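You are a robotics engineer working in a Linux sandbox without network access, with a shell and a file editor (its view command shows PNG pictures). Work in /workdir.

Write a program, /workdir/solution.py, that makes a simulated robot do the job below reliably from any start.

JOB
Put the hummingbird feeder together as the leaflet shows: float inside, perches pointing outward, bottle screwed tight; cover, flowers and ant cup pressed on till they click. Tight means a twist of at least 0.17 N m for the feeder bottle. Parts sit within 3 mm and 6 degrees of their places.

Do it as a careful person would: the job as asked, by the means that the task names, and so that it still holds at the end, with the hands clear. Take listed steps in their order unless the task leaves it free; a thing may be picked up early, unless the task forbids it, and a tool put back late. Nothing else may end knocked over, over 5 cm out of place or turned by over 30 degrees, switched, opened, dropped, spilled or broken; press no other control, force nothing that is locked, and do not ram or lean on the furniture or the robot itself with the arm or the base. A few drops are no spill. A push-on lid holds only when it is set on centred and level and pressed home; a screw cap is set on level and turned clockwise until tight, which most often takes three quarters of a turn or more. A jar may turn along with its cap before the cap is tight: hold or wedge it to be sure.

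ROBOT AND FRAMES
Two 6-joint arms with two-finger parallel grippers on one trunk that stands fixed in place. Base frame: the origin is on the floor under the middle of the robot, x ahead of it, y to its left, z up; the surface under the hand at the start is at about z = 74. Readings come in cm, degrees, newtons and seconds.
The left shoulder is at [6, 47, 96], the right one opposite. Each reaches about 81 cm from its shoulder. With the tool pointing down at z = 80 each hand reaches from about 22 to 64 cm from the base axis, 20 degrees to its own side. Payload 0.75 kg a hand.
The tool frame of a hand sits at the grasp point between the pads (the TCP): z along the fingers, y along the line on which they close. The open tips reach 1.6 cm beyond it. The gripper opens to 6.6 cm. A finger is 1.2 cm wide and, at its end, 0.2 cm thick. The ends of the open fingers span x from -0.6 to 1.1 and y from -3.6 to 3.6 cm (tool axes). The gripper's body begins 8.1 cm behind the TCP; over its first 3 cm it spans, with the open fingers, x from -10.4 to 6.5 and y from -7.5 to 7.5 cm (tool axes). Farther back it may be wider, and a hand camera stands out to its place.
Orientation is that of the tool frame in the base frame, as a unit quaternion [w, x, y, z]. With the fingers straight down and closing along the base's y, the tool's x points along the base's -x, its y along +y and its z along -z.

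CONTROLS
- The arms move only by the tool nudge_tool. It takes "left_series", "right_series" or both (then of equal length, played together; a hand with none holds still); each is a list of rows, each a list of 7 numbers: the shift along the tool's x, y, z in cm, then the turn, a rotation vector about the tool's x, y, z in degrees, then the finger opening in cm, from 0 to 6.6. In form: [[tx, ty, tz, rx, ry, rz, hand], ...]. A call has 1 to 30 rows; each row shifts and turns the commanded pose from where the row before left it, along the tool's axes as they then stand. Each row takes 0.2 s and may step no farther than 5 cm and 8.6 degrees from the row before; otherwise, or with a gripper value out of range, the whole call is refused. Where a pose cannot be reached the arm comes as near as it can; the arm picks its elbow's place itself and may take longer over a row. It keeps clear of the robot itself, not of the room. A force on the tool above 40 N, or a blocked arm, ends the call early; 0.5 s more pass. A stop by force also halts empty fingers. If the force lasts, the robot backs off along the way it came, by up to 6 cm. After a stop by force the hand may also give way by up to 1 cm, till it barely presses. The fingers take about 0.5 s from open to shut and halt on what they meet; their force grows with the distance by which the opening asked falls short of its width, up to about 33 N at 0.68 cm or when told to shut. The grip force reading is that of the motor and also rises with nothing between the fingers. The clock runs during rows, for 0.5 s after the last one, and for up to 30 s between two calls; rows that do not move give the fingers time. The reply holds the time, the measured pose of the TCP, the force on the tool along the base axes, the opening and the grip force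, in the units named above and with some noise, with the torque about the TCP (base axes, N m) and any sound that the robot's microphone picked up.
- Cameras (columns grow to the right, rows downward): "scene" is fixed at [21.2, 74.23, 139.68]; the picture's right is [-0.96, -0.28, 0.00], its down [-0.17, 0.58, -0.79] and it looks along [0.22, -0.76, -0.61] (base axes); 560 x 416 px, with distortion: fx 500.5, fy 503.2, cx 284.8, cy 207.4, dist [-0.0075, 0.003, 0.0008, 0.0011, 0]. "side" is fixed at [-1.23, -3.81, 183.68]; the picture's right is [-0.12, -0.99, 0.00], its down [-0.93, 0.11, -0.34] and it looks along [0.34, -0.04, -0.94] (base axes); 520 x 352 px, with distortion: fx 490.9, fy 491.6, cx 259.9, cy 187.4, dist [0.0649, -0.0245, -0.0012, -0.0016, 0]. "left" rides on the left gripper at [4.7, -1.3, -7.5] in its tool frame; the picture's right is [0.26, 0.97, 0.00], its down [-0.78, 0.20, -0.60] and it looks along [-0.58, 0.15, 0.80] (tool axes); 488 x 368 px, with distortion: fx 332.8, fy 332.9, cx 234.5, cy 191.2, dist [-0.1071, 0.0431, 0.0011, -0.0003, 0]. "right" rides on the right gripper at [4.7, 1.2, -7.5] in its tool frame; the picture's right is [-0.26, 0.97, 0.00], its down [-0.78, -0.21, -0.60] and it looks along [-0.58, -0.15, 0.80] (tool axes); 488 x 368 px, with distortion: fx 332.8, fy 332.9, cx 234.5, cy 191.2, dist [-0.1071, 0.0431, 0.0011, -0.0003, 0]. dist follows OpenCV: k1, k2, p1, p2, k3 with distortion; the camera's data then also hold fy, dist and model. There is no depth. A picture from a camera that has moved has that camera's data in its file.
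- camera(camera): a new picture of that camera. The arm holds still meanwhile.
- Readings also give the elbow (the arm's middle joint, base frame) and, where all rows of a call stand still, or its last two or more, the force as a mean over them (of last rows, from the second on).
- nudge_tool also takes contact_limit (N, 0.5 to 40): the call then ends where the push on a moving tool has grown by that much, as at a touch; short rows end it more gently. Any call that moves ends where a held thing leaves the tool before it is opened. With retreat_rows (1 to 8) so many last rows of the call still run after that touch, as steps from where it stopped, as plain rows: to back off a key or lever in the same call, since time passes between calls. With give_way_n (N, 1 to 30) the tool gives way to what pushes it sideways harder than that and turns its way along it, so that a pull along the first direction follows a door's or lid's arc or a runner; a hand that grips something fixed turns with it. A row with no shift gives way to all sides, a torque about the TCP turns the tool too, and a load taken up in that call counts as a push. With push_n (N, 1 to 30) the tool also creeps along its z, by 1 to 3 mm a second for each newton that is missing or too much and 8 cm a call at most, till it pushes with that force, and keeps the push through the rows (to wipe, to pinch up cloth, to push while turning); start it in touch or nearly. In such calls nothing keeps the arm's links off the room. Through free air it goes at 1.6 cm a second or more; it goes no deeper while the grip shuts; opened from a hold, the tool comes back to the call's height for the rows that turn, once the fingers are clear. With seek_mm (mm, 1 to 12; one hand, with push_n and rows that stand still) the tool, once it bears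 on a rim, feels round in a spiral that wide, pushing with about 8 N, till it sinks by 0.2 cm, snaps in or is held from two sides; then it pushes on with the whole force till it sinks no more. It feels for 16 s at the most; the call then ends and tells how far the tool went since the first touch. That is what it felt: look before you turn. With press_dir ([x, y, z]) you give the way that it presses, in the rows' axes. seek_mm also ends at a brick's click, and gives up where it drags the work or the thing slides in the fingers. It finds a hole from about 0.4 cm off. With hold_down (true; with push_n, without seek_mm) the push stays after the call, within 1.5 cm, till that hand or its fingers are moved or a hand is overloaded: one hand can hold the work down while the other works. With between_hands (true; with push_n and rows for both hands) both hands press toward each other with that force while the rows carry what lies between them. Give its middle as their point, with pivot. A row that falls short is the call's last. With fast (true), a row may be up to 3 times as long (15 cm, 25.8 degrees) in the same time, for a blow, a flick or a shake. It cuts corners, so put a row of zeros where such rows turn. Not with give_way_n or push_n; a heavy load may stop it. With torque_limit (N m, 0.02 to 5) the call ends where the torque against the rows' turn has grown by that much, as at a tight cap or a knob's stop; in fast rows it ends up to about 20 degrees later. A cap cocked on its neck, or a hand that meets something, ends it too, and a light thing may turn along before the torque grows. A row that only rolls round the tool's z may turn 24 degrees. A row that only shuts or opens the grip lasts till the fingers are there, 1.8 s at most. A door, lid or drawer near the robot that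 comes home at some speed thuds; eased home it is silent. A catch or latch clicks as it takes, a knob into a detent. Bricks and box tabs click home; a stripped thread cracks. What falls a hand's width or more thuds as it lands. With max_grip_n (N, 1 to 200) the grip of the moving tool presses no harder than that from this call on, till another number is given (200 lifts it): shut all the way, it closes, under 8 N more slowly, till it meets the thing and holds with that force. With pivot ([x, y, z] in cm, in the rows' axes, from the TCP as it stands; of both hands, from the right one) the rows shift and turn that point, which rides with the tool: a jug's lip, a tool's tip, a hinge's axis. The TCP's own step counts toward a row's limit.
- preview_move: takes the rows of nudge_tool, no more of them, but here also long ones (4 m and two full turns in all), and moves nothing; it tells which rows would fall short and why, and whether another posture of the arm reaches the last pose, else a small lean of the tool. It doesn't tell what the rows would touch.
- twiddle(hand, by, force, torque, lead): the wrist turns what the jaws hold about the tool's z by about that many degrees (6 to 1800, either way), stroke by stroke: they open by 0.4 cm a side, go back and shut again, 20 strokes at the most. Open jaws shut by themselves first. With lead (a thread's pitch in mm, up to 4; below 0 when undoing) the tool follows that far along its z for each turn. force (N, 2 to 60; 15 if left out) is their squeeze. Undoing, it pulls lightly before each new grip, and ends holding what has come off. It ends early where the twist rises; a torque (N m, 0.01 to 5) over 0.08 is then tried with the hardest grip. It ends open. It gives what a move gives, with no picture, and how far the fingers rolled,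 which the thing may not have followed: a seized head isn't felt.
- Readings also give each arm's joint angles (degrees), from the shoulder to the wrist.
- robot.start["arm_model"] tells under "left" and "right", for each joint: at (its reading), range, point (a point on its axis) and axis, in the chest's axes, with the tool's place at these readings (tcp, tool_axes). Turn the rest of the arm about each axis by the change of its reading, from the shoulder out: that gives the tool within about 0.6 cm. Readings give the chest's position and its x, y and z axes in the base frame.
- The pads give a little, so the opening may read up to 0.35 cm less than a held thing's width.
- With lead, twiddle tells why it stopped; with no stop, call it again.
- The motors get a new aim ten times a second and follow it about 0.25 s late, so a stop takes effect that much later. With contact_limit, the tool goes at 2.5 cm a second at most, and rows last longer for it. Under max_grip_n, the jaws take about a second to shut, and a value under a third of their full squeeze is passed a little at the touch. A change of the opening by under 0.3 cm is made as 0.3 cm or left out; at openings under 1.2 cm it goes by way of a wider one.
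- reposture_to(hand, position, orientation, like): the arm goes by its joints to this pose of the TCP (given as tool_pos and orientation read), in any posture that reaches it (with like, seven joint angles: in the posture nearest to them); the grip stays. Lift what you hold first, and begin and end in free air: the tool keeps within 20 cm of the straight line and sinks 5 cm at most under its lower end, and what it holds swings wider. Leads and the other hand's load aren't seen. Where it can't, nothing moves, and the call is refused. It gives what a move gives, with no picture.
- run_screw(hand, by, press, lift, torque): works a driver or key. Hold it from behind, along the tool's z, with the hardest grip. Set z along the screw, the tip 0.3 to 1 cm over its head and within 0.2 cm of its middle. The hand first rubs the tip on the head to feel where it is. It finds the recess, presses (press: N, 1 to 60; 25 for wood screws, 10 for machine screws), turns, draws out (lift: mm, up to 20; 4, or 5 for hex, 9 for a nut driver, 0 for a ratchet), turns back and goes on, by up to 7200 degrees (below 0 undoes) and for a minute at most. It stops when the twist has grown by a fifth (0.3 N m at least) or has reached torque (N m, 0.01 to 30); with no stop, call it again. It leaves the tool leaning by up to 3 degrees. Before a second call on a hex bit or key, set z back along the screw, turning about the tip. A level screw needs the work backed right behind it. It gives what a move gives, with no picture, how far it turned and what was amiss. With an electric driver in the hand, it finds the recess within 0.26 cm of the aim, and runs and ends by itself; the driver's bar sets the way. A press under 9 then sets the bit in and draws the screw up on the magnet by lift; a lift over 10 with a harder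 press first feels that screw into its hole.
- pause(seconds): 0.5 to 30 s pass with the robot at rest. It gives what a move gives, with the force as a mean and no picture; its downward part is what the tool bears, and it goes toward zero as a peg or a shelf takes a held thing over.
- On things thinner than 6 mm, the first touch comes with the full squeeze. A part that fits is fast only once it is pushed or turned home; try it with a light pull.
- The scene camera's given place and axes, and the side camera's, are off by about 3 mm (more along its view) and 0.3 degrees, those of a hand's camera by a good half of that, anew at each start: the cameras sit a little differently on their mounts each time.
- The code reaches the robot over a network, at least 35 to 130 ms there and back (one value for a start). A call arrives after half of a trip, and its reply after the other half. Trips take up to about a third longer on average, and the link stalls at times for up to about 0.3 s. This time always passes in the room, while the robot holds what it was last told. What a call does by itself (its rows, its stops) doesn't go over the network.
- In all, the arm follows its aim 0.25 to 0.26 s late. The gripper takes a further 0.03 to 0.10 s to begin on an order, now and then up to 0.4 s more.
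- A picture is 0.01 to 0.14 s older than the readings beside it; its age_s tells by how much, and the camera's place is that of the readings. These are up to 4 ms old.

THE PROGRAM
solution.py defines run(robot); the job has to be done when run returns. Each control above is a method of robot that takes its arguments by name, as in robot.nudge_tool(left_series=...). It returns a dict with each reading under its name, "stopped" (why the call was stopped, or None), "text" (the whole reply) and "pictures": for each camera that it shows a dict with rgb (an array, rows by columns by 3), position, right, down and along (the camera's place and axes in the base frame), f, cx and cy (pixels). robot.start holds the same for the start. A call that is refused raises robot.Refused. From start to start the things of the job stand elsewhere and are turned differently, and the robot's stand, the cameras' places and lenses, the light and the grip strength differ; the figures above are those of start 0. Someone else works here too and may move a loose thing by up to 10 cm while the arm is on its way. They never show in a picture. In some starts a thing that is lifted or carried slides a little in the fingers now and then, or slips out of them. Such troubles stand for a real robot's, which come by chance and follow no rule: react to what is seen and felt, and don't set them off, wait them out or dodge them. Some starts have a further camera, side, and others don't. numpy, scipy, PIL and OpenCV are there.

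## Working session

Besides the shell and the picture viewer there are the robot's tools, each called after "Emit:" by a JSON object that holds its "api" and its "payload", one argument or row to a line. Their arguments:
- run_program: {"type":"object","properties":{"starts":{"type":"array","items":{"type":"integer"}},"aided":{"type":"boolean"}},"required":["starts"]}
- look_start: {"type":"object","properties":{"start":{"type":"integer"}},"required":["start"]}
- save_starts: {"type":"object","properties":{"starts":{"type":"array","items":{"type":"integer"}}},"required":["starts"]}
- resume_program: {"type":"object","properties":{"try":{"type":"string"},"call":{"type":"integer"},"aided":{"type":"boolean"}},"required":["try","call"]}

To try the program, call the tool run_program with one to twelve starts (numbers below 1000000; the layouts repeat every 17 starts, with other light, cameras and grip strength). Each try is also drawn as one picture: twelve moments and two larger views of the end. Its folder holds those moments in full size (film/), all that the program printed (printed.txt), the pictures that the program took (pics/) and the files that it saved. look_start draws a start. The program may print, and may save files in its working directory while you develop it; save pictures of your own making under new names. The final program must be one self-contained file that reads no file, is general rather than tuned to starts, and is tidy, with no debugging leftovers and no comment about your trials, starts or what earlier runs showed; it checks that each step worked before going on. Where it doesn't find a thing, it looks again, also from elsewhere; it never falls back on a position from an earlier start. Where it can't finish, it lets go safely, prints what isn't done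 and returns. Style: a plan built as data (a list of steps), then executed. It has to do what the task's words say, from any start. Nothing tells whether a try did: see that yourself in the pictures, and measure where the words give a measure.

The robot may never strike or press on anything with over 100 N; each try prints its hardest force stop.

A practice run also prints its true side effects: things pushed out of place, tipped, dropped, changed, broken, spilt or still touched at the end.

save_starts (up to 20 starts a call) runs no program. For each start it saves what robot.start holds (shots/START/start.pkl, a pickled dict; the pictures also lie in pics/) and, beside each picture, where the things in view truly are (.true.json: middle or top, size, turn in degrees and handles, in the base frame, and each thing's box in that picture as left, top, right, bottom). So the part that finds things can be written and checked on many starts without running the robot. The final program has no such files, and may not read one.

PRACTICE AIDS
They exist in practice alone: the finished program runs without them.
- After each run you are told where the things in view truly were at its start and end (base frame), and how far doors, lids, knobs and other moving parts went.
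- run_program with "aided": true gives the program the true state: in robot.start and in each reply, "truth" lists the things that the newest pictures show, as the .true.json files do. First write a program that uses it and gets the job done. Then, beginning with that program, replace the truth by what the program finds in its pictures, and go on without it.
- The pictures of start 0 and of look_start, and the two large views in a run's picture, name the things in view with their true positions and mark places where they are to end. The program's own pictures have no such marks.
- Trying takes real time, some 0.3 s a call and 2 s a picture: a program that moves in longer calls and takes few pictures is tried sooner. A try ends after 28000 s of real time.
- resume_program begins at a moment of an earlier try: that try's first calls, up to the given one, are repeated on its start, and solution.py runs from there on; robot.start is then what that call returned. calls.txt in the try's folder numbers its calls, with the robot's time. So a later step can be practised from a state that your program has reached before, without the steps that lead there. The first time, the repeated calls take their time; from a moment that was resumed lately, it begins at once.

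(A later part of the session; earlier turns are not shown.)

```bash
cd /workdir && ls && wc -l src/*.py && cat build.sh
```

```text
__pycache__
a.txt
b.txt
build.sh
c1.py
cal1.py
cal2.py
cal_004_start13.pkl
cl.py
cov.py
data.py
dev.py
e1.py
e2.py
ed.py
ex.py
exp.py
fake.py
feeder.py
fr1.py
fr2.py
fr3.py
g1.py
g2.py
g3.py
geo.py
h1.py
h2.py
h3.py
h4.py
k1.py
k2.py
k3.py
lg.sh
lib.py
mont.py
o1.py
o2.py
o3.py
o4.py
o5.py
o6.py
o7.py
o8.py
ov.py
p1.py
pics
plot.py
rp.py
runs
rv.py
scratch
sets.pkl
sh1.py
sh2.py
shots
solution.py
src
start0
state.py
t1.py
tools_up.py
view
vis.py
  144 src/00_geometry.py
  158 src/10_parts.py
  229 src/20_arm.py
  203 src/30_vision.py
  196 src/35_recognition.py
   50 src/40_calibration.py
  116 src/50_room.py
  203 src/60_scene.py
  213 src/70_planner.py
  162 src/80_skills.py
  256 src/90_assembly.py
 1930 total
#!/bin/sh
cd /workdir; python - <<'P'
import glob
open('feeder.py','w').write('\n\n\n'.join(open(f).read().strip('\n') for f in sorted(glob.glob('src/*.py')))+'\n')
P
python -c "import feeder" && wc -l feeder.py
```

```bash
cd /workdir && cat src/80_skills.py
```

```text
# ---------------------------------------------------------------- handling parts

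SPIRAL = turn(Z, 137.5 * np.arange(12))[:, :3, 0] * np.linspace(0.12, 0.34, 12)[:, None]


class Handler(Planner):
    """Takes parts, carries them, sets them down and pushes them into their seats."""

    def __init__(self, robot):
        super().__init__(robot)
        self.move = None

    def go_to(self, arm, pose):
        posture = arm.solve(pose)
        if np.isnan(posture).any():
            raise Trouble(f'the {arm.hand} arm cannot reach that far')
        self.go(arm, posture)

    def pick(self, move):
        """Takes a thing and lifts it; False if it has turned out to lie otherwise than was thought."""
        arm, thing, planned = move.arm, move.thing, move.thing.pose
        self.use(arm)
        arm.opening = arm.gap = move.grip.gap
        self.go(arm, self.side_step(arm, thing.pose @ move.grasp @ shift(-HOVER * Z), marks_of(thing)))
        views = []
        for distance in (2.5, 0):
            views.append(self.photograph(arm))
            if not self.locate(thing, views) and (distance or not self.locate(thing, views[:1])):
                self.inspect(arm, thing)
                return False
            change = twist_to(planned, thing.pose)
            if norm(change[:3]) > 1 or norm(change[3:]) > 12:
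                return False
            goal = thing.pose @ move.grasp
            if distance:
                self.go_to(arm, goal @ shift(-HOVER * Z))
            arm.slide(goal @ shift(-distance * Z))
        arm.tip = PAD
        arm.settle(goal, 0.15)
        arm.grip(0)
        if not self.holds(move):
            self.let_go(move)
            thing.lost = True
            raise Trouble(f'the fingers missed the {thing.kind.name}')
        self.move, move.source = move, thing.pose
        thing.give_to(arm)
        arm.retreat(shift(3 * Z) @ arm.pose)
        self.check_held(move)
        return True

    @staticmethod
    def holds(move):
        return max(move.grip.width - 0.5, 0.05) < move.arm.gap < move.grip.width + 0.25

    def check_held(self, move):
        """Makes sure that the part is still in the hand and measures how it lies there; returns the picture."""
        if not self.holds(move):
            raise Trouble(f'the {move.thing.kind.name} is not between the fingers as it should be')
        view = self.photograph(move.arm)
        self.measure_held(view, move.thing)
        return view

    def let_go(self, move, holder=None):
        move.thing.give_to(holder)
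        self.move = None
        move.arm.grip(move.grip.gap)
        move.arm.retreat(move.arm.pose @ shift(-HOVER * Z))

    def lay_down(self, move):
        arm, thing = move.arm, move.thing
        self.go_to(arm, shift(3 * Z) @ move.goal @ inv(thing.place))
        self.measure_held(self.photograph(arm), thing)
        arm.slide(shift(0.1 * Z) @ move.goal @ inv(thing.place))
        thing.lost = True
        self.let_go(move)
        thing.pose = move.goal if move.rest is None else move.rest

    def put_aside(self, move):
        """Lays a part that could not be brought to its goal on a free spot close by, or back where it was."""
        arm, thing = move.arm, move.thing
        arm.retreat(shift(2.5 * Z) @ arm.pose)
        let_go, resting, cost = self.places_for(thing)
        let_go, resting = (np.concatenate([poses, [move.source]]) for poses in (let_go, resting))
        cost = np.r_[cost + norm(origin(let_go[:-1]) - thing.centre) / 8 + self.random.uniform(0, 1, len(cost)), 8]
        cost += np.minimum(self.effort(arm, let_go @ inv(thing.place), [move.grip], 3, self.obstacles(arm)), 99)
        move.goal, move.rest = let_go[cost.argmin()], resting[cost.argmin()]
        self.lay_down(move)

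    def recover(self):
        """Gets the hands empty and clear after a mishap."""
        move = self.move
        if move:
            move.arm.grip(0)
            if move.arm.gap > min(0.5 * move.grip.width, 0.15):
                self.put_aside(move)
            else:
                move.thing.give_to(None)
                move.thing.pose, move.thing.lost, self.move = on_table(move.thing.kind, move.thing.pose), True, None
        for arm in self.arms:
            if self.clearance(arm, arm.q[None], arm.gap, self.obstacles(arm))[0] < 0.5:
                arm.retreat(arm.pose @ shift(-3 * Z))

    def line_up(self, move, seat, depth):
        """Holds a part just over the mouth of its seat, by pictures of both; returns the tool's pose at home."""
        arm, thing, feeder = move.arm, move.thing, self.feeder

        def goal(height):
            return feeder.pose @ seat @ shift(height * Z) @ inv(thing.place)

        bottom = thing.kind.bulk.low[2] * Z
        marks = np.vstack([apply(seat, lathe((1.2, depth), sides=12) + bottom), FEEDER_MARKS])
        for _ in range(4):
            self.go(arm, self.side_step(arm, goal(depth + 2), apply(feeder.pose, marks)))
            before = feeder.pose
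            if not self.locate(feeder, [self.check_held(move)]):
                self.inspect(arm, feeder)
            elif norm(origin(before) - origin(feeder.pose)) < 1:
                break
        self.go_to(arm, goal(depth + 2))
        arm.slide(goal(depth + 0.6))
        self.locate(feeder, [self.check_held(move)])
        arm.tip = apply(thing.place, bottom)[0]
        return goal(0)

    @staticmethod
    def sink(arm, home, depth, force):
        """Lowers the held part into its seat; returns how high it still is.

        On the rim it feels round for the mouth; inside, it presses harder and harder where it sticks.
        """
        arm.settle(shift((depth + 0.5) * Z) @ home, 0.06)
        height, push, spiral, aside, arm.snaps = -arm.miss(home)[2], 0, list(SPIRAL), np.zeros(3), 0
        for _ in range(50):
            inside = height < depth - 0.4
            arm.lean(shift(aside + (height - (0.4 if inside and height > 0.6 else 0.22)) * Z) @ home, push)
            progress, height = height + arm.miss(home)[2], -arm.miss(home)[2]
            if arm.snaps > 0 or height < (-0.5 if force else 0.15):
                break
            if progress > 0.06:
                continue
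            if inside and arm.force[2] < max(force, 5) and push < 36:
                push += 3.5 if arm.force[2] > 5 else 1.5
            elif not inside and push < 1.5:
                push = 1.5
            elif not inside and spiral:
                aside = spiral.pop(0)
            else:
                break
        arm.lean(arm.pose, 0)
        return height

    def insert(self, move, seat, joint):
        """Puts the held part into its seat and lets go; after a miss it is lined up anew."""
        arm = move.arm
        for _ in range(5):
            height = self.sink(arm, self.line_up(move, seat, joint.depth), joint.depth, joint.force)
            if arm.snaps > 0 if joint.clicks else abs(height) < 0.45:
                self.let_go(move, self.feeder)
                move.thing.place = seat
                return
            arm.retreat(shift((joint.depth + 2 - height) * Z) @ arm.pose)
        raise Trouble(f'the {move.thing.kind.name} does not go home')
```

```bash
cd /workdir && cat src/90_assembly.py
```

```text
# ---------------------------------------------------------------- the assembly

@dataclass(eq=False)
class Joint:
    """How a kind of part is put on.

    It may sit in any of the `seats`, which are given on the base or on the cover, in any of `spins` turns;
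    it goes `depth` deep and is pressed with `force` newtons at the most.
    """
    kind: Kind
    seats: np.ndarray
    spins: int
    depth: float
    force: float
    clicks: bool = False
    on_cover: bool = False


FLOAT_ON_PIN = Joint(FLOAT, shift([0.4 * Z]), 24, 2.2, 0)
COVER_ON_BASE = Joint(COVER, shift([2.02 * Z]), 4, 0.65, 32, clicks=True)
FLOWER_IN_COVER = Joint(FLOWER, about_z(4) @ shift([4.3, 0, 0.15]), 20, 0.92, 27, clicks=True, on_cover=True)
PERCH_IN_LUG = Joint(PERCH, about_z(4) @ shift([7.5, 0, 2.57]), 1, 1.52, 8)
BOTTLE_IN_NECK = Joint(BOTTLE, shift([3.95 * Z]), 24, 1.07, 5)
CUP_ON_STUD = Joint(CUP, shift([14.86 * Z]), 24, 1.0, 32, clicks=True)

SEATED_WITHIN = np.array([0.35, 0.35, 0.35, 8, 8, 15])
THREAD_TURN = 900
THREAD_PITCH = 0.3
AMPLY_TIGHT = 0.17 + 0.06
LOW_ON_BOTTLE = 9.6
WRIST_FRICTION = 0.05


class Assembler(Handler):
    """The steps of the leaflet. Each can be begun again after a mishap."""

    def __init__(self, robot):
        super().__init__(robot)
        self.cover_seat, self.screwed = None, 0

    def mounted(self, kind):
        return [thing for thing in self.all_of(kind) if thing.holder is self.feeder]

    def loose(self, kind):
        return [thing for thing in self.all_of(kind) if thing.holder is None]

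    def nearest_arm(self, thing):
        return min(self.arms, key=lambda arm: distance_from(arm, thing.centre) + 0.2 * norm(origin(arm.pose) - thing.centre))

    def update(self, kind):
        """Looks for all things that are not where they were, and sweeps the table if no part of this kind is known."""
        for thing in [thing for thing in self.things if thing.lost]:
            self.inspect(self.nearest_arm(thing), thing)
        if not self.loose(kind):
            aside = self.random.uniform(0, 8)
            self.discover(kind, [view for arm in self.arms for view in self.sweep(arm, aside)])
        if not self.loose(kind):
            raise Trouble(f'no {kind.name} is to be seen')

    def mount(self, joint, count=1):
        """Puts on parts of a kind until `count` of them sit."""
        kind = joint.kind
        for _ in range(8):
            if len(self.mounted(kind)) >= count:
                return
            self.update(kind)
            seats = self.cover_seat @ joint.seats if joint.on_cover else joint.seats
            seats = [seat for seat in seats if all(norm(origin(seat) - origin(part.place)) > 1 for part in self.mounted(kind))]
            goals = (self.feeder.pose @ np.array(seats)[:, None] @ about_z(joint.spins)).reshape(-1, 4, 4)
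            seated = [part for part in self.loose(kind) if norm(twist_to(part.pose, goals) / SEATED_WITHIN).min() < 1]
            if seated and not joint.clicks:
                seated[0].give_to(self.feeder)
                continue
            move = self.next_move(self.loose(kind), goals, joint.depth + 2.3)
            seat = inv(self.feeder.pose) @ move.goal
            if not self.pick(move):
                continue
            if move.rest is not None:
                self.lay_down(move)
                continue
            self.insert(move, seat, joint)
            if not joint.clicks and not self.confirm(move.arm, move.thing):
                raise Trouble(f'the {kind.name} does not sit in its place')
        if len(self.mounted(kind)) < count:
            raise Trouble(f'the {kind.name} could not be taken')

    def confirm(self, arm, thing):
        """Looks at a part in its seat; if two pictures show that it is not there, it counts as loose and lost."""
        postures, verdicts = [], []
        while True not in verdicts and verdicts.count(False) < 2 and len(verdicts) < 6:
            if verdicts:
                points = np.vstack([marks_of(thing), apply(self.feeder.pose, FEEDER_MARKS[:12])])
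                postures.append(self.viewpoint(arm, points, (20, 28), postures, past=self.tall_things(thing)))
                self.go(arm, postures[-1])
            view = self.photograph(arm)
            verdicts.append(self.sits(view, thing) if self.locate(self.feeder, [view]) else None)
        if True not in verdicts and False in verdicts:
            thing.give_to(None)
            thing.lost = True
        return not thing.lost

    def close_base(self):
        """Presses the cover on; from then on base and cover are one thing."""
        feeder = self.feeder
        if self.cover_seat is None:
            self.mount(COVER_ON_BASE)
            self.things = [thing for thing in self.things if thing.holder is not feeder]
            self.cover_seat = COVER_ON_BASE.seats[0]
            feeder.kind = covered_base(self.cover_seat)
        arm = self.nearest_arm(feeder)
        self.use(arm)
        self.go(arm, self.viewpoint(arm, apply(feeder.pose, FEEDER_MARKS), (20, 25), slant=30))
        view = self.photograph(arm)
        for _ in range(3):
            if not self.locate(feeder, [view]):
                self.inspect(arm, feeder)
                raise Trouble('the feeder has moved')
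            cover = fit([self.sight(view, feeder)], COVER, feeder.pose @ self.cover_seat, np.r_[SEATED[:3], 0.01, 0.01, 3], (4, 3, 2))
            self.cover_seat = COVER_ON_BASE.seats[0] @ turn(Z, rotvec(inv(feeder.pose) @ cover.pose)[2])
            feeder.kind = covered_base(self.cover_seat)

    def bring_within_reach(self, *kinds):
        """Moves the feeder by its neck if the parts that are still to come are then easier to put on."""
        for _ in range(4):
            self.update(kinds[0])
            move = self.better_site([thing for kind in kinds for thing in self.loose(kind)])
            if move.cost > -1:
                return
            if self.pick(move):
                self.lay_down(move)
                self.inspect(move.arm, self.feeder)
                return

    def tighten_bottle(self):
        """Screws the bottle in from above while pressing down, which keeps the feeder from turning along."""
        feeder, bottle = self.feeder, self.mounted(BOTTLE)[0]
        arm = min(self.arms, key=lambda arm: distance_from(arm, feeder.centre))
        self.use(arm)
        arm.opening, arm.gap, arm.tip = OPEN, OPEN, np.zeros(3)

        def wound_back(height):
            tools = feeder.pose @ shift(height * Z) @ about_z(72) @ DOWN
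            return tools[np.nan_to_num(np.abs(arm.solve(tools)[:, 5] + 158), nan=999).argmin()]

        self.go(arm, self.side_step(arm, wound_back(OVER_BOTTLE), apply(feeder.pose, FEEDER_MARKS)))
        if not self.locate(feeder, [self.photograph(arm)]):
            self.inspect(arm, feeder)
        self.go_to(arm, wound_back(OVER_BOTTLE))
        arm.slide(wound_back(LOW_ON_BOTTLE))
        for _ in range(6):
            arm.follow([arm.solve(wound_back(LOW_ON_BOTTLE))])
            self.locate(feeder, [self.photograph(arm)])
            arm.settle(wound_back(LOW_ON_BOTTLE), 0.1)
            turned, twist = self.stroke(arm)
            self.screwed += turned
            bottle.place = shift(-THREAD_PITCH * min(self.screwed, THREAD_TURN) / 360 * Z) @ BOTTLE_IN_NECK.seats[0]
            if twist > AMPLY_TIGHT:
                break
        arm.retreat(shift((OVER_BOTTLE - LOW_ON_BOTTLE) * Z) @ arm.pose)
        feeder.lost = True
        if twist < AMPLY_TIGHT or self.screwed < 0.6 * THREAD_TURN:
            raise Trouble(f'the bottle has a twist of {twist:.2f} N m after {self.screwed:.0f} degrees')

    def stroke(self, arm):
        """One turn of the wrist with the bottle; returns how far it went and the twist that it ended with."""
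        arm.grip(0)
        start, twist, arm.snaps = arm.q[5], 0, 0
        try:
            if abs(arm.gap - 5.1) > 0.4:
                raise Trouble('the fingers missed the bottle')
            arm.press(10)
            if arm.send(np.tile([0, 0, 0, 0, 0, 12], (int((135 - start) / 12), 1)), torque_limit=0.12)['stopped']:
                arm.aim = arm.q - arm.play(arm.q)[0]
                twist = self.last_twist(arm)
            for force in range(16, 36, 4):
                if arm.snaps < 0:
                    arm.lean(arm.pose, force)
            arm.lean(arm.pose, 0)
        finally:
            arm.grip(OPEN)
        return arm.q[5] - start, twist

    @staticmethod
    def last_twist(arm):
        """Turns on in small steps, pressing ever harder, till the bottle is tight or the wrist is at its end."""
        twist = 0
        for force in (12, 15, 18, 21):
            arm.press(force)
            for _ in range(7):
                if twist > AMPLY_TIGHT or arm.q[5] > 160:
                    return twist
                arm.insist([[0, 0, 0, 0, 0, 4]])
                first = arm.torque[2]
                arm.send(np.zeros((1, 6)))
                twist = min(first, arm.torque[2]) - WRIST_FRICTION
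        return twist

    def check_perches(self):
        """Looks whether the perches, which fit loosely, are still in place, and puts back any that is not."""
        arm = self.nearest_arm(self.feeder)
        self.use(arm)
        for perch in self.mounted(PERCH):
            self.confirm(arm, perch)
        self.mount(PERCH_IN_LUG, PERCH.count)

    def withdraw(self):
        for arm in self.arms:
            self.park(arm)


@dataclass
class Step:
    name: str
    action: callable
    arguments: tuple = ()


PLAN = [
    Step('find the parts', Assembler.survey),
    Step('set the float on its pin', Assembler.mount, (FLOAT_ON_PIN,)),
    Step('press the cover on', Assembler.close_base),
    Step('stand the feeder where the flowers reach it', Assembler.bring_within_reach, (FLOWER, PERCH, BOTTLE, CUP)),
    *(Step(f'press flower {count} on', Assembler.mount, (FLOWER_IN_COVER, count)) for count in (1, 2, 3, 4)),
    Step('stand the feeder where the other parts reach it', Assembler.bring_within_reach, (PERCH, BOTTLE, CUP)),
    *(Step(f'set perch {count} in, pointing outward', Assembler.mount, (PERCH_IN_LUG, count)) for count in (1, 2, 3, 4)),
    Step('set the bottle into the neck', Assembler.mount, (BOTTLE_IN_NECK,)),
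    Step('screw the bottle tight', Assembler.tighten_bottle),
    Step('press the ant cup on', Assembler.mount, (CUP_ON_STUD,)),
    Step('check the perches', Assembler.check_perches),
    Step('take the hands away', Assembler.withdraw),
]
ATTEMPTS = 8


def succeeds(robot, action, *arguments):
    try:
        action(*arguments)
        return True
    except (Trouble, robot.Refused) as trouble:
        print(f'  {trouble}')
        return False


def carry_out(robot, assembler, step):
    return any(succeeds(robot, assembler.recover) and succeeds(robot, step.action, assembler, *step.arguments)
               for _ in range(ATTEMPTS))


def run(robot):
    assembler = Assembler(robot)
    for index, step in enumerate(PLAN):
        if not carry_out(robot, assembler, step):
            carry_out(robot, assembler, PLAN[-1])
            print('Not done:', '; '.join(step.name for step in PLAN[index:]))
            return
    print('The feeder is assembled.')
```

```bash
cd /workdir && cat src/00_geometry.py src/10_parts.py src/20_arm.py
```

```text
"""Assembles the hummingbird feeder with two arms and their hand cameras.

Lengths are in cm, angles in degrees; poses are 4 x 4 matrices in the base frame.
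"""
import itertools
from dataclasses import dataclass, field
from functools import cache

import cv2
import numpy as np
from scipy.spatial.transform import Rotation

X, Y, Z = np.eye(3)
TABLE = 74.0
OPEN = 6.6


class Trouble(Exception):
    """A move or a step did not work out."""


# ---------------------------------------------------------------- geometry

def norm(v):
    return np.linalg.norm(v, axis=-1)


def unit(v):
    return v / (norm(v)[..., None] + 1e-12)


def angle_between(a, b):
    return np.degrees(np.arccos(np.clip((unit(a) * unit(b)).sum(-1), -1, 1)))


def rot(vector):
    """The poses that turn by these rotation vectors."""
    vector = np.asarray(vector, float)
    poses = np.tile(np.eye(4), vector.shape[:-1] + (1, 1))
    turned = Rotation.from_rotvec(np.radians(vector).reshape(-1, 3)).as_matrix()
    poses[..., :3, :3] = turned.reshape(vector.shape + (3,))
    return poses


def rotvec(poses):
    turned = Rotation.from_matrix(poses[..., :3, :3].reshape(-1, 3, 3))
    return np.degrees(turned.as_rotvec()).reshape(poses.shape[:-2] + (3,))


def turn(axis, angle):
    return rot(np.multiply.outer(angle, axis))


def shift(vector):
    vector = np.asarray(vector, float)
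    poses = np.tile(np.eye(4), vector.shape[:-1] + (1, 1))
    poses[..., :3, 3] = vector
    return poses


def pose_from(axes, position):
    pose = shift(position)
    pose[:3, :3] = Rotation.from_matrix(np.transpose(axes)).as_matrix()
    return pose


def origin(pose):
    return pose[..., :3, 3]


def axis_of(pose):
    return pose[..., :3, 2]


def inv(pose):
    return np.linalg.inv(pose)


def apply(pose, points):
    return points @ np.swapaxes(pose[..., :3, :3], -1, -2) + pose[..., None, :3, 3]


def twisted(pose, twist):
    """The pose shifted by twist[:3] and turned about its origin by twist[3:]."""
    return shift(origin(pose) + twist[..., :3]) @ rot(twist[..., 3:]) @ shift(-origin(pose)) @ pose


def twist_to(pose, goal):
    return np.concatenate([origin(goal) - origin(pose), rotvec(goal @ inv(pose))], -1)


def aligned(pose, have, want):
    """The pose turned about its origin by the least turn that brings one direction to another."""
    return twisted(pose, np.r_[0, 0, 0, unit(np.cross(have, want)) * angle_between(have, want)])


def grid(*axes):
    return np.array(list(itertools.product(*axes)), float)


def box(xs, ys, zs):
    return grid(xs, ys, zs)


def bevelled(xs, ys, zs, bevel):
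    limits = np.array([xs, ys, zs], float)
    return np.vstack([box(*limits + np.outer(1 - axis, [bevel, -bevel])) for axis in np.eye(3)])


def lathe(*profile, sides=32):
    """Corner points of a round solid with this profile of (radius, height)."""
    around = np.linspace(0, 2 * np.pi, sides, endpoint=False)
    return np.vstack([np.c_[r * np.cos(around), r * np.sin(around), np.full(sides, z)] for r, z in profile])


def about_z(count):
    return turn(Z, np.arange(count) * 360 / count)


def around(solid, count):
    return list(apply(about_z(count), solid))


FACES = np.vstack([unit(lathe((1, -1), (1, 0), (1, 1), sides=16)), Z, -Z])


class Shape:
    """A union of convex solids, each given by its corner points."""

    def __init__(self, solids):
        self.solids = solids
        self.points = np.vstack(solids)
        self.support = np.array([(solid @ FACES.T).max(0) for solid in solids])
        self.low, self.high = self.points.min(0), self.points.max(0)
        self.centre = (self.low + self.high) / 2
        self.radius = norm(self.points - self.centre).max()

    def distance(self, points):
        """Signed distance of the points; beyond a few cm only a lower bound."""
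        distance = np.maximum(points - self.high, self.low - points).max(-1)
        near = distance < 5
        heights = points[near] @ FACES.T
        distance[near] = np.min([(heights - support).max(-1) for support in self.support], 0)
        return distance
# ---------------------------------------------------------------- the parts

@dataclass(eq=False)
class Grip:
    """A place to pinch a part: the fingers close through `centre` along one of the `axes`.

    Their tips reach `depth` past it, from any side in steps of `step` degrees.
    A grip that is not `firm` serves to carry a part, but not to push it into its seat.
    """
    centre: tuple
    axes: list
    width: float
    depth: float
    cost: float = 0.0
    step: float = 7.5
    firm: bool = True

    @property
    def gap(self):
        return min(self.width + (1.3 if self.firm else 0.9), OPEN)


@dataclass(eq=False)
class Kind:
    """What a kind of thing looks like, how it can lie and how it can be held.

    `rests` are the turns in which it lies on a table, the usual one first; `topples` pairs further
    turns in which it may be let go with those in which it then comes to rest.
    """
    name: str
    colour: str
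    solids: list
    count: int = 1
    symmetry: int = 0
    patches: dict = field(default_factory=dict)
    rests: list = field(default_factory=lambda: [np.eye(4)])
    topples: list = field(default_factory=list)
    grips: list = field(default_factory=list)
    bulk: list = None

    def __post_init__(self):
        self.looks = Shape(self.solids)
        self.bulk = Shape(self.bulk or self.solids)
        steady = [rest for rest in self.rests if apply(rest, self.bulk.points)[:, 2].max() < 8]
        self.drops = [(rest, rest) for rest in steady] + self.topples


ANY_WAY = list(about_z(24)[:12, :3, 1])
LUGS = around(box((5.7, 8.4), (-0.89, 0.89), (0, 1.8)), 4)

BASE = Kind(
    'base', 'red', [lathe((5.96, 0), (5.99, 2.6), sides=64)] + LUGS, symmetry=4,
    patches={'dark': around(box((7.07, 7.94), (-0.435, 0.435), [1.8]), 4)},
    bulk=[lathe((5.9, 0), (5.9, 0.3)), lathe((0.2, 0), (0.2, 2.6))] + LUGS
    + around(box((5.6, 5.98), (-1.15, 1.15), (0, 2.6)), 16))

FLOAT = Kind(
    'float', 'white', [lathe((1.9, 0), (2.1, 0.2), (2.1, 0.33)), lathe((0.74, 0.3), (0.74, 1.8))],
    patches={'dark': [lathe((0.4, 1.76), sides=24)]},
    grips=[Grip((0, 0, 1.3), ANY_WAY, 1.45, 0.55)])

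COVER = Kind(
    'cover', 'red', [lathe((6.2, 0.75), (6.2, 1.07), sides=64), lathe((1.95, 0.7), (1.95, 3.0)),
                     lathe((5.55, 0), (5.55, 0.7), sides=64)], symmetry=4,
    patches={'dark': around(lathe((0.414, 1.07), sides=24) + 4.3 * X, 4)},
    grips=[Grip((0, 0, 2.3), ANY_WAY, 3.9, 0.7)])

FLOWER_DOWN = turn(Y, 68) @ turn(Z, 36)
FLOWER = Kind(
    'flower', 'yellow', [lathe((0.72, 0.92), (0.72, 2.4), sides=16), lathe((0.34, 0), (0.39, 0.1), (0.39, 1), sides=16)]
    + around(lathe((0.58, 2.12), (0.58, 2.47), sides=16) + 0.725 * X, 5), count=4, symmetry=5,
    patches={'dark': [lathe((0.19, 2.5), sides=16)]},
    rests=[np.eye(4), FLOWER_DOWN, turn(Y, 180)],
    topples=[(turn(Y, 30) @ FLOWER_DOWN, FLOWER_DOWN)],
    grips=[Grip((0, 0, 2.3), list(about_z(10)[:5, :3, 0]), 2.48, 0.6),
           Grip((0, 0, 2.3), list(about_z(10)[:5, :3, 1]), 2.54, 0.6, cost=0.5),
           Grip((0, 0, 1.35), list(about_z(10)[:5, :3, 1]), 1.42, 0.35, cost=2, firm=False)])

NOSE_DOWN, NOSE_UP, ON_SIDE = turn(Y, 37.8), turn(Y, -90), turn(Y, -17) @ turn(X, [90, -90])
PERCH = Kind(
    'perch', 'green', [bevelled((-0.68, 0.68), (-0.68, 0.68), (-0.8, 0.8), 0.07),
                       bevelled((-0.39, 0.39), (-0.39, 0.39), (-2.3, 0), 0.05),
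                       apply(shift(0.32 * Z) @ turn(Y, 90), lathe((0.205, 0), (0.205, 3.31), sides=12)),
                       apply(shift([3.31, 0, 0.32]) @ turn(X, 90), lathe((0.21, -1.5), (0.21, 1.5), sides=12))],
    count=4, symmetry=1,
    rests=[NOSE_DOWN, turn(X, 180), NOSE_UP, *ON_SIDE],
    topples=[(turn(Y, pitch), NOSE_DOWN) for pitch in (10, -14, 60)] + [(turn(Y, -112), NOSE_UP)],
    grips=[Grip((0, 0, 0), [Y], 1.3, 0.5, step=5),
           Grip((0, 0, 0), [Y], 1.3, 0.1, cost=1, step=10, firm=False),
           Grip((0, 0, -1.65), [X, Y], 0.75, 0.25, cost=2, step=10, firm=False),
           Grip((1.9, 0, 0.32), list(turn(X, np.arange(0, 180, 15))[:, :3, 1]), 0.4, 0.4, cost=2, step=15, firm=False)])

BOTTLE = Kind(
    'bottle', 'pink', [lathe((1.15, 2.1), (2.28, 3.34), (2.58, 3.95), (2.58, 10.8), (2.25, 11.34), (1.47, 11.7))],
    patches={'red': [lathe((1.57, 11.58), (1.57, 11.68)), lathe((0.48, 11.7), (0.48, 12.68), sides=16)],
             'white': [lathe((1.24, 0), (1.24, 2.1))]},
    bulk=[lathe((1.4, 2.25), (2.6, 3.6), (2.6, 11.2), (1.55, 11.8)), lathe((1.27, 0), (1.27, 2.3)),
          lathe((0.46, 11.7), (0.46, 12.7))],
    rests=[np.eye(4), turn(Y, 90)],
    grips=[Grip((0, 0, height), ANY_WAY, 5.2, 0.9) for height in (7.0, 8.5, 10.0)])

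CUP = Kind(
    'ant cup', 'red', [lathe((2.3, 0), (2.3, 1.86))],
    bulk=[lathe((2.3, 0), (2.3, 1.86)), lathe((0.9, 0), (0.9, 3.8))],
    grips=[Grip((0, 0, 1.1), ANY_WAY, 4.6, 0.6)])


def covered_base(seat):
    """The base with the cover pressed on in this pose, as one kind of thing."""
    def seated(solids):
        return [apply(seat, solid) for solid in solids]

    return Kind('feeder', 'red', BASE.solids + seated(COVER.solids[:2]), symmetry=4,
                patches={'dark': BASE.patches['dark'] + seated(COVER.patches['dark'] + [lathe((1.35, 3.0))])},
                grips=[Grip(apply(seat, np.array(grip.centre))[0], grip.axes, grip.width, grip.depth) for grip in COVER.grips])


PARTS = [BASE, COVER, BOTTLE, CUP, FLOWER, PERCH, FLOAT]

BLOCKS = [Kind('block', 'tan', [box((-length / 2, length / 2), (-width / 2, width / 2), (0, height))], symmetry=2)
          for length, width, height in ((20, 7, 1.8), (16, 4, 1.6), (7, 7, 1.8))]


class Thing:
    """A thing in the room. Its place is kept relative to what holds it: a hand, a part, or nothing."""

    def __init__(self, kind, pose):
        self.kind, self.holder, self.place, self.lost = kind, None, pose, False

    @property
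    def pose(self):
        return self.place if self.holder is None else self.holder.pose @ self.place

    @pose.setter
    def pose(self, pose):
        self.place = pose if self.holder is None else inv(self.holder.pose) @ pose

    @property
    def centre(self):
        return apply(self.pose, self.kind.looks.centre)[0]

    @property
    def lies_oddly(self):
        return self.kind is not BOTTLE and angle_between(self.pose[2, :3], self.kind.rests[0][2, :3]) > 15

    def give_to(self, holder):
        pose, self.holder = self.pose, holder
        self.pose = pose

    def is_on(self, other):
        return self is other or self.holder is other or isinstance(self.holder, Thing) and self.holder.is_on(other)

    def distance(self, points):
        return self.kind.bulk.distance(apply(inv(self.pose), points))


def fixture(name, xs, ys, zs, pose=np.eye(4)):
    return Thing(Kind(name, None, [box(xs, ys, zs)]), pose)
# ---------------------------------------------------------------- the arms

LINKS = [(Z, (0, 0, 0)), (Y, (6, 0, 30)), (Y, (0, 0, 30)), (Z, (0, 0, 0)), (Y, (0, 0, 0)), (Z, (0, 0, 20))]
JOINT_LOW = np.array([-120, -70, 22, -165, 14, -168])
JOINT_HIGH = np.array([120, 66, 160, 165, 120, 168])
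DOWN = turn(Y, 180)
PAD = np.array([0.28, 0, 1.55])
STIFFNESS = np.array([5, 4.9, 18, 5, 10, 5])
JERKY = np.array([0, 0, 0.5, 0.5, 0, 0.5])
CALIBRATION_SPREAD = np.repeat([2.5, 2.5, 0.15, 0.2, 0.05], 3)


def finger(gap, side, z):
    """Cross-section of a finger at this z of the tool."""
    root = np.clip((PAD[2] - z) / 6.05, 0, 1)
    across = gap / 2 + np.array([0.25 * root, 0.25 + 2.45 * root])
    return grid(np.linspace(-0.3 - 0.75 * root, 0.87 + 1.25 * root, 3), side * across, [z])


HAND_BODY = np.vstack([
    grid((-3.5, -1, 1.5), np.linspace(-7.5, 7.5, 7), (-10.8, -8.1)),
    grid((3.8, 6.5), (-2.5, 0, 2.5), (-10, -6.5)),
    grid((-10.4, -8.2, -6), (-2.4, 2.4), (-11, -8.5)),
    grid((-13.5, -10, -6), (-2.4, 2.4), (-16, -11.3)),
    grid((-4, 0, 4), (-4, 4), (-23, -20, -17, -14))])


@cache
def finger_points(gap):
    levels = (*np.linspace(1.6, -2, 11), -2.6, -3.4, -4.5, -6.2)
    return np.vstack([finger(gap, side, z) for side in (-1, 1) for z in levels])


class Arm:
    """One arm with its hand camera.

    Joint angles are always those that the motors read. `error` holds what separates them from the
    truth: six joint offsets, the camera's shift and turn on its mount, and a shift of the shoulder.
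    """

    def __init__(self, robot, hand):
        self.robot, self.hand = robot, hand
        self.side = 1 if hand == 'left' else -1
        self.shoulder = np.array([6, 47 * self.side, 96.0])
        self.mount = pose_from(np.array([[0.256 * self.side, 0.9666, 0], [-0.776, 0.205 * self.side, -0.5965],
                                         [-0.5765, 0.1525 * self.side, 0.8026]]), [4.7, -1.25 * self.side, -7.57])
        lens = robot.start['pictures'][hand]
        self.lens = np.array([[lens['f'], 0, lens['cx']], [0, lens['fy'], lens['cy']], [0, 0, 1]])
        self.picture_size = np.array(lens['rgb'].shape[1::-1])
        self.cast = np.ones(3, np.float32)
        self.error, self.strained, self.tip = np.zeros(15), np.zeros(6), PAD
        self.snaps = 0
        self.read(robot.start)
        self.opening = min(self.gap, OPEN)
        self.aim = self.q - np.mean(self.play(self.q), 0)

    # kinematics

    def chain(self, q):
        """The nominal frames of the six joints and of the tool."""
        frames = [shift(self.shoulder)]
        for (axis, link), angle in zip(LINKS, np.moveaxis(q, -1, 0)):
            frames.append(frames[-1] @ turn(axis, angle) @ shift(link))
        return frames

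    def angles(self, pose):
        """The nominal joint angles for a pose of the tool; NaN where it is out of reach."""
        wrist = origin(pose) - 20 * axis_of(pose) - self.shoulder
        upper, bend, span = np.hypot(6, 30), np.arctan2(6, 30), norm(wrist)
        with np.errstate(invalid='ignore'):
            lean = np.arctan2(norm(wrist[..., :2]), wrist[..., 2]) - np.arccos((36 + span ** 2) / (2 * upper * span))
            elbow = np.pi - np.arccos((upper ** 2 + 900 - span ** 2) / (60 * upper))
        arm = np.degrees([np.arctan2(wrist[..., 1], wrist[..., 0]), lean - bend, elbow + bend])
        hand = turn(Y, -np.nan_to_num(arm[1] + arm[2])) @ turn(Z, -arm[0]) @ pose
        rest = np.degrees([np.arctan2(hand[..., 1, 2], hand[..., 0, 2]), np.arccos(np.clip(hand[..., 2, 2], -1, 1)),
                           np.arctan2(hand[..., 2, 1], -hand[..., 2, 0])])
        return np.moveaxis(np.concatenate([arm, rest]), 0, -1)

    def tool(self, q):
        return shift(self.error[12:]) @ self.chain(q + self.error[:6])[-1]

    def solve(self, pose):
        """The readings at which the tool truly has this pose; NaN where it is out of reach."""
        q = self.angles(shift(-self.error[12:]) @ pose) - self.error[:6]
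        return np.where(((q > JOINT_LOW) & (q < JOINT_HIGH)).all(-1)[..., None], q, np.nan)

    @property
    def pose(self):
        return self.tool(self.q)

    @property
    def eye(self):
        """The camera's pose in the tool's frame."""
        return self.mount @ shift(self.error[6:9]) @ rot(self.error[9:12])

    def error_effects(self, q, point):
        """How each entry of `error` shifts and turns a point that rides with the camera."""
        frames = self.chain(q + self.error[:6])
        camera = frames[-1] @ self.eye
        hinges = [(frame[:3, :3] @ axis, origin(frame)) for frame, (axis, _) in zip(frames, LINKS)]
        hinges += [(axis, origin(camera)) for axis in camera[:3, :3].T]
        turns = [np.r_[np.radians(np.cross(axis, point - at)), axis] for axis, at in hinges]
        shifts = [np.r_[axis, 0, 0, 0] for axis in (*camera[:3, :3].T, X, Y, Z)]
        return np.array(turns[:6] + shifts[:3] + turns[6:] + shifts[3:]).T

    # motion

    @staticmethod
    def play(q):
        """How far each joint rests from its aim after rising and after falling: sag and friction."""
        reach = 30.6 * np.sin(np.radians(q[1] + 11.3)) + 30 * np.sin(np.radians(q[1] + q[2])) - 26
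        return (np.array([-0.09, 0.25 + 0.01 * reach, 0.0, -0.13, -0.14, -0.1]),
                np.array([0.09, 1.0 + 0.043 * reach, 0.7, 0.13, 0.14, 0.1]))

    def read(self, reply):
        w, x, y, z = reply[self.hand + '_orientation']
        tool = pose_from(Rotation.from_quat([x, y, z, w]).as_matrix().T, reply[self.hand + '_tool_pos'])
        self.q = self.angles(tool)
        self.gap = reply[self.hand + '_finger_gap']
        self.force, self.torque = (np.array(reply[self.hand + name]) for name in ('_force', '_ft_torque'))
        self.reply = reply

    def send(self, rows, **options):
        """Plays rows of six numbers with the present finger opening."""
        series = [[float(value) for value in (*row, self.opening)] for row in rows]
        self.read(self.robot.nudge_tool(**{self.hand + '_series': series}, **options))
        self.aim = np.clip(self.aim, *(self.q + self.strained - self.play(self.q)[::-1]))
        self.snaps += str(self.reply.get('heard')).count('snap') - str(self.reply.get('heard')).count('pop')
        return self.reply

    def insist(self, rows):
        """Plays rows that have to run to their end."""
        reply = self.send(rows)
        if reply['stopped'] or any('out of reach' in key for key in reply):
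            self.aim = self.q - np.mean(self.play(self.q), 0)
            raise Trouble(f"the {self.hand} arm was stopped: {reply['stopped'] or 'out of reach'}")

    def follow(self, path, stride=4.0):
        """Moves through the postures of a path, aiming past each by the play of the joints."""
        aims, at, heading = [self.aim], self.q, np.zeros(6)
        for q in path:
            moving = np.abs(q - at) > 0.03
            heading, at = np.where(moving, np.sign(q - at), heading), np.where(moving, q, at)
            last, aim = aims[-1], np.where(moving, q - np.where(heading > 0, *self.play(q)), aims[-1])
            if not heading[1]:
                aim[1] = q[1] - np.mean(self.play(q), 0)[1]
            poses = self.chain(np.linspace(last, aim, 9))[-1]
            travel = 8 * twist_to(poses[:-1], poses[1:])
            count = max(norm(travel[:, :3]).max() / stride, norm(travel[:, 3:]).max() / 8, np.abs(aim - last).max() / 9)
            aims += list(np.linspace(last, aim, int(count) + 2)[1:])
        poses = self.chain(np.array(aims))[-1]
        steps = inv(poses[:-1]) @ poses[1:]
        rows = np.c_[origin(steps), rotvec(steps)]
        self.strained = np.zeros(6)
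        for first in range(0, len(rows), 30):
            self.aim = aims[min(first + 30, len(rows))]
            self.insist(rows[first:first + 30])
        self.aim = np.where(heading != 0, self.q - np.where(heading > 0, *self.play(self.q)), self.aim)

    def line(self, goal):
        """Postures along the straight way of the tool to a pose."""
        travel = twist_to(self.pose, goal)
        count = int(max(norm(travel[:3]), norm(travel[3:]) / 4)) + 1
        return self.solve(twisted(self.pose, np.outer(np.arange(1, count + 1) / count, travel)))

    def slide(self, goal):
        path = self.line(goal)
        if np.isnan(path).any():
            raise Trouble(f'the {self.hand} arm cannot reach that far')
        self.follow(path)

    def retreat(self, goal):
        """Slides toward a pose as far as the arm reaches."""
        path = self.line(goal)
        if np.isfinite(path[0, 0]):
            self.follow(path[np.isfinite(path[:, 0]).cumprod() > 0])

    def finely(self, goal, spared=JERKY):
        """A posture for a goal close by that spares the joints which move in jerks."""
        q = self.solve(goal)
        if np.isnan(q).any():
            raise Trouble(f'the {self.hand} arm cannot reach that far')
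        posture = np.where(np.abs(q - self.q) < spared, self.q, q)
        for joints, axes in (([0, 1, 4], [0, 1, 2]), ([0, 4], [0, 1])):
            tip = apply(self.tool(posture), self.tip)[0]
            slopes, miss = self.error_effects(posture, tip)[np.ix_(axes, joints)], (apply(goal, self.tip)[0] - tip)[axes]
            posture[joints] += slopes.T @ np.linalg.solve(slopes @ slopes.T + 0.004 * np.eye(len(axes)), miss)
            if not -0.5 < posture[1] - self.q[1] < 0.05:
                break
            posture[1] = self.q[1]
        return posture

    def miss(self, goal):
        return apply(goal, self.tip)[0] - apply(self.pose, self.tip)[0]

    def settle(self, goal, tolerance):
        """Corrects the place of the tip by the readings: sideways to this tolerance, in height only roughly."""
        for _ in range(5):
            miss = self.miss(goal)
            level = -0.2 < miss[2] < 0.35
            if level and norm(miss[:2]) < tolerance:
                return
            self.follow([self.finely(shift(-miss[2] * level * Z) @ goal, 2.5 * JERKY)])

    def lean(self, goal, force):
        """Aims at a pose close by in such a way that the tool presses down with this force if it is held there.

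        Only the loaded joints are aimed further; a plain aim beyond the pose would tilt the wrist.
        """
        q = self.finely(goal)
        rising, falling = self.play(q)
        play = np.where(np.abs(q - self.q) < 0.03, np.clip(q - self.aim + self.strained, rising, falling),
                        np.where(q > self.q, rising, falling))
        play[1] = rising[1]
        self.strained = -force * self.error_effects(q, origin(goal))[2, :6] * np.degrees(0.01) / STIFFNESS
        aim = q - play + self.strained
        poses = self.chain(np.linspace(self.aim, aim, 3))[-1]
        steps = inv(poses[:-1]) @ poses[1:]
        self.insist(np.c_[origin(steps), rotvec(steps)])
        self.aim = aim

    def press(self, force):
        """Presses down where the tool is, building the force up in steps."""
        for share in (0.4, 0.8, 1):
            self.lean(self.pose, share * force)

    def grip(self, opening):
        self.opening = float(np.clip(opening, 0, OPEN))
        self.send(np.zeros((1, 6)))
```

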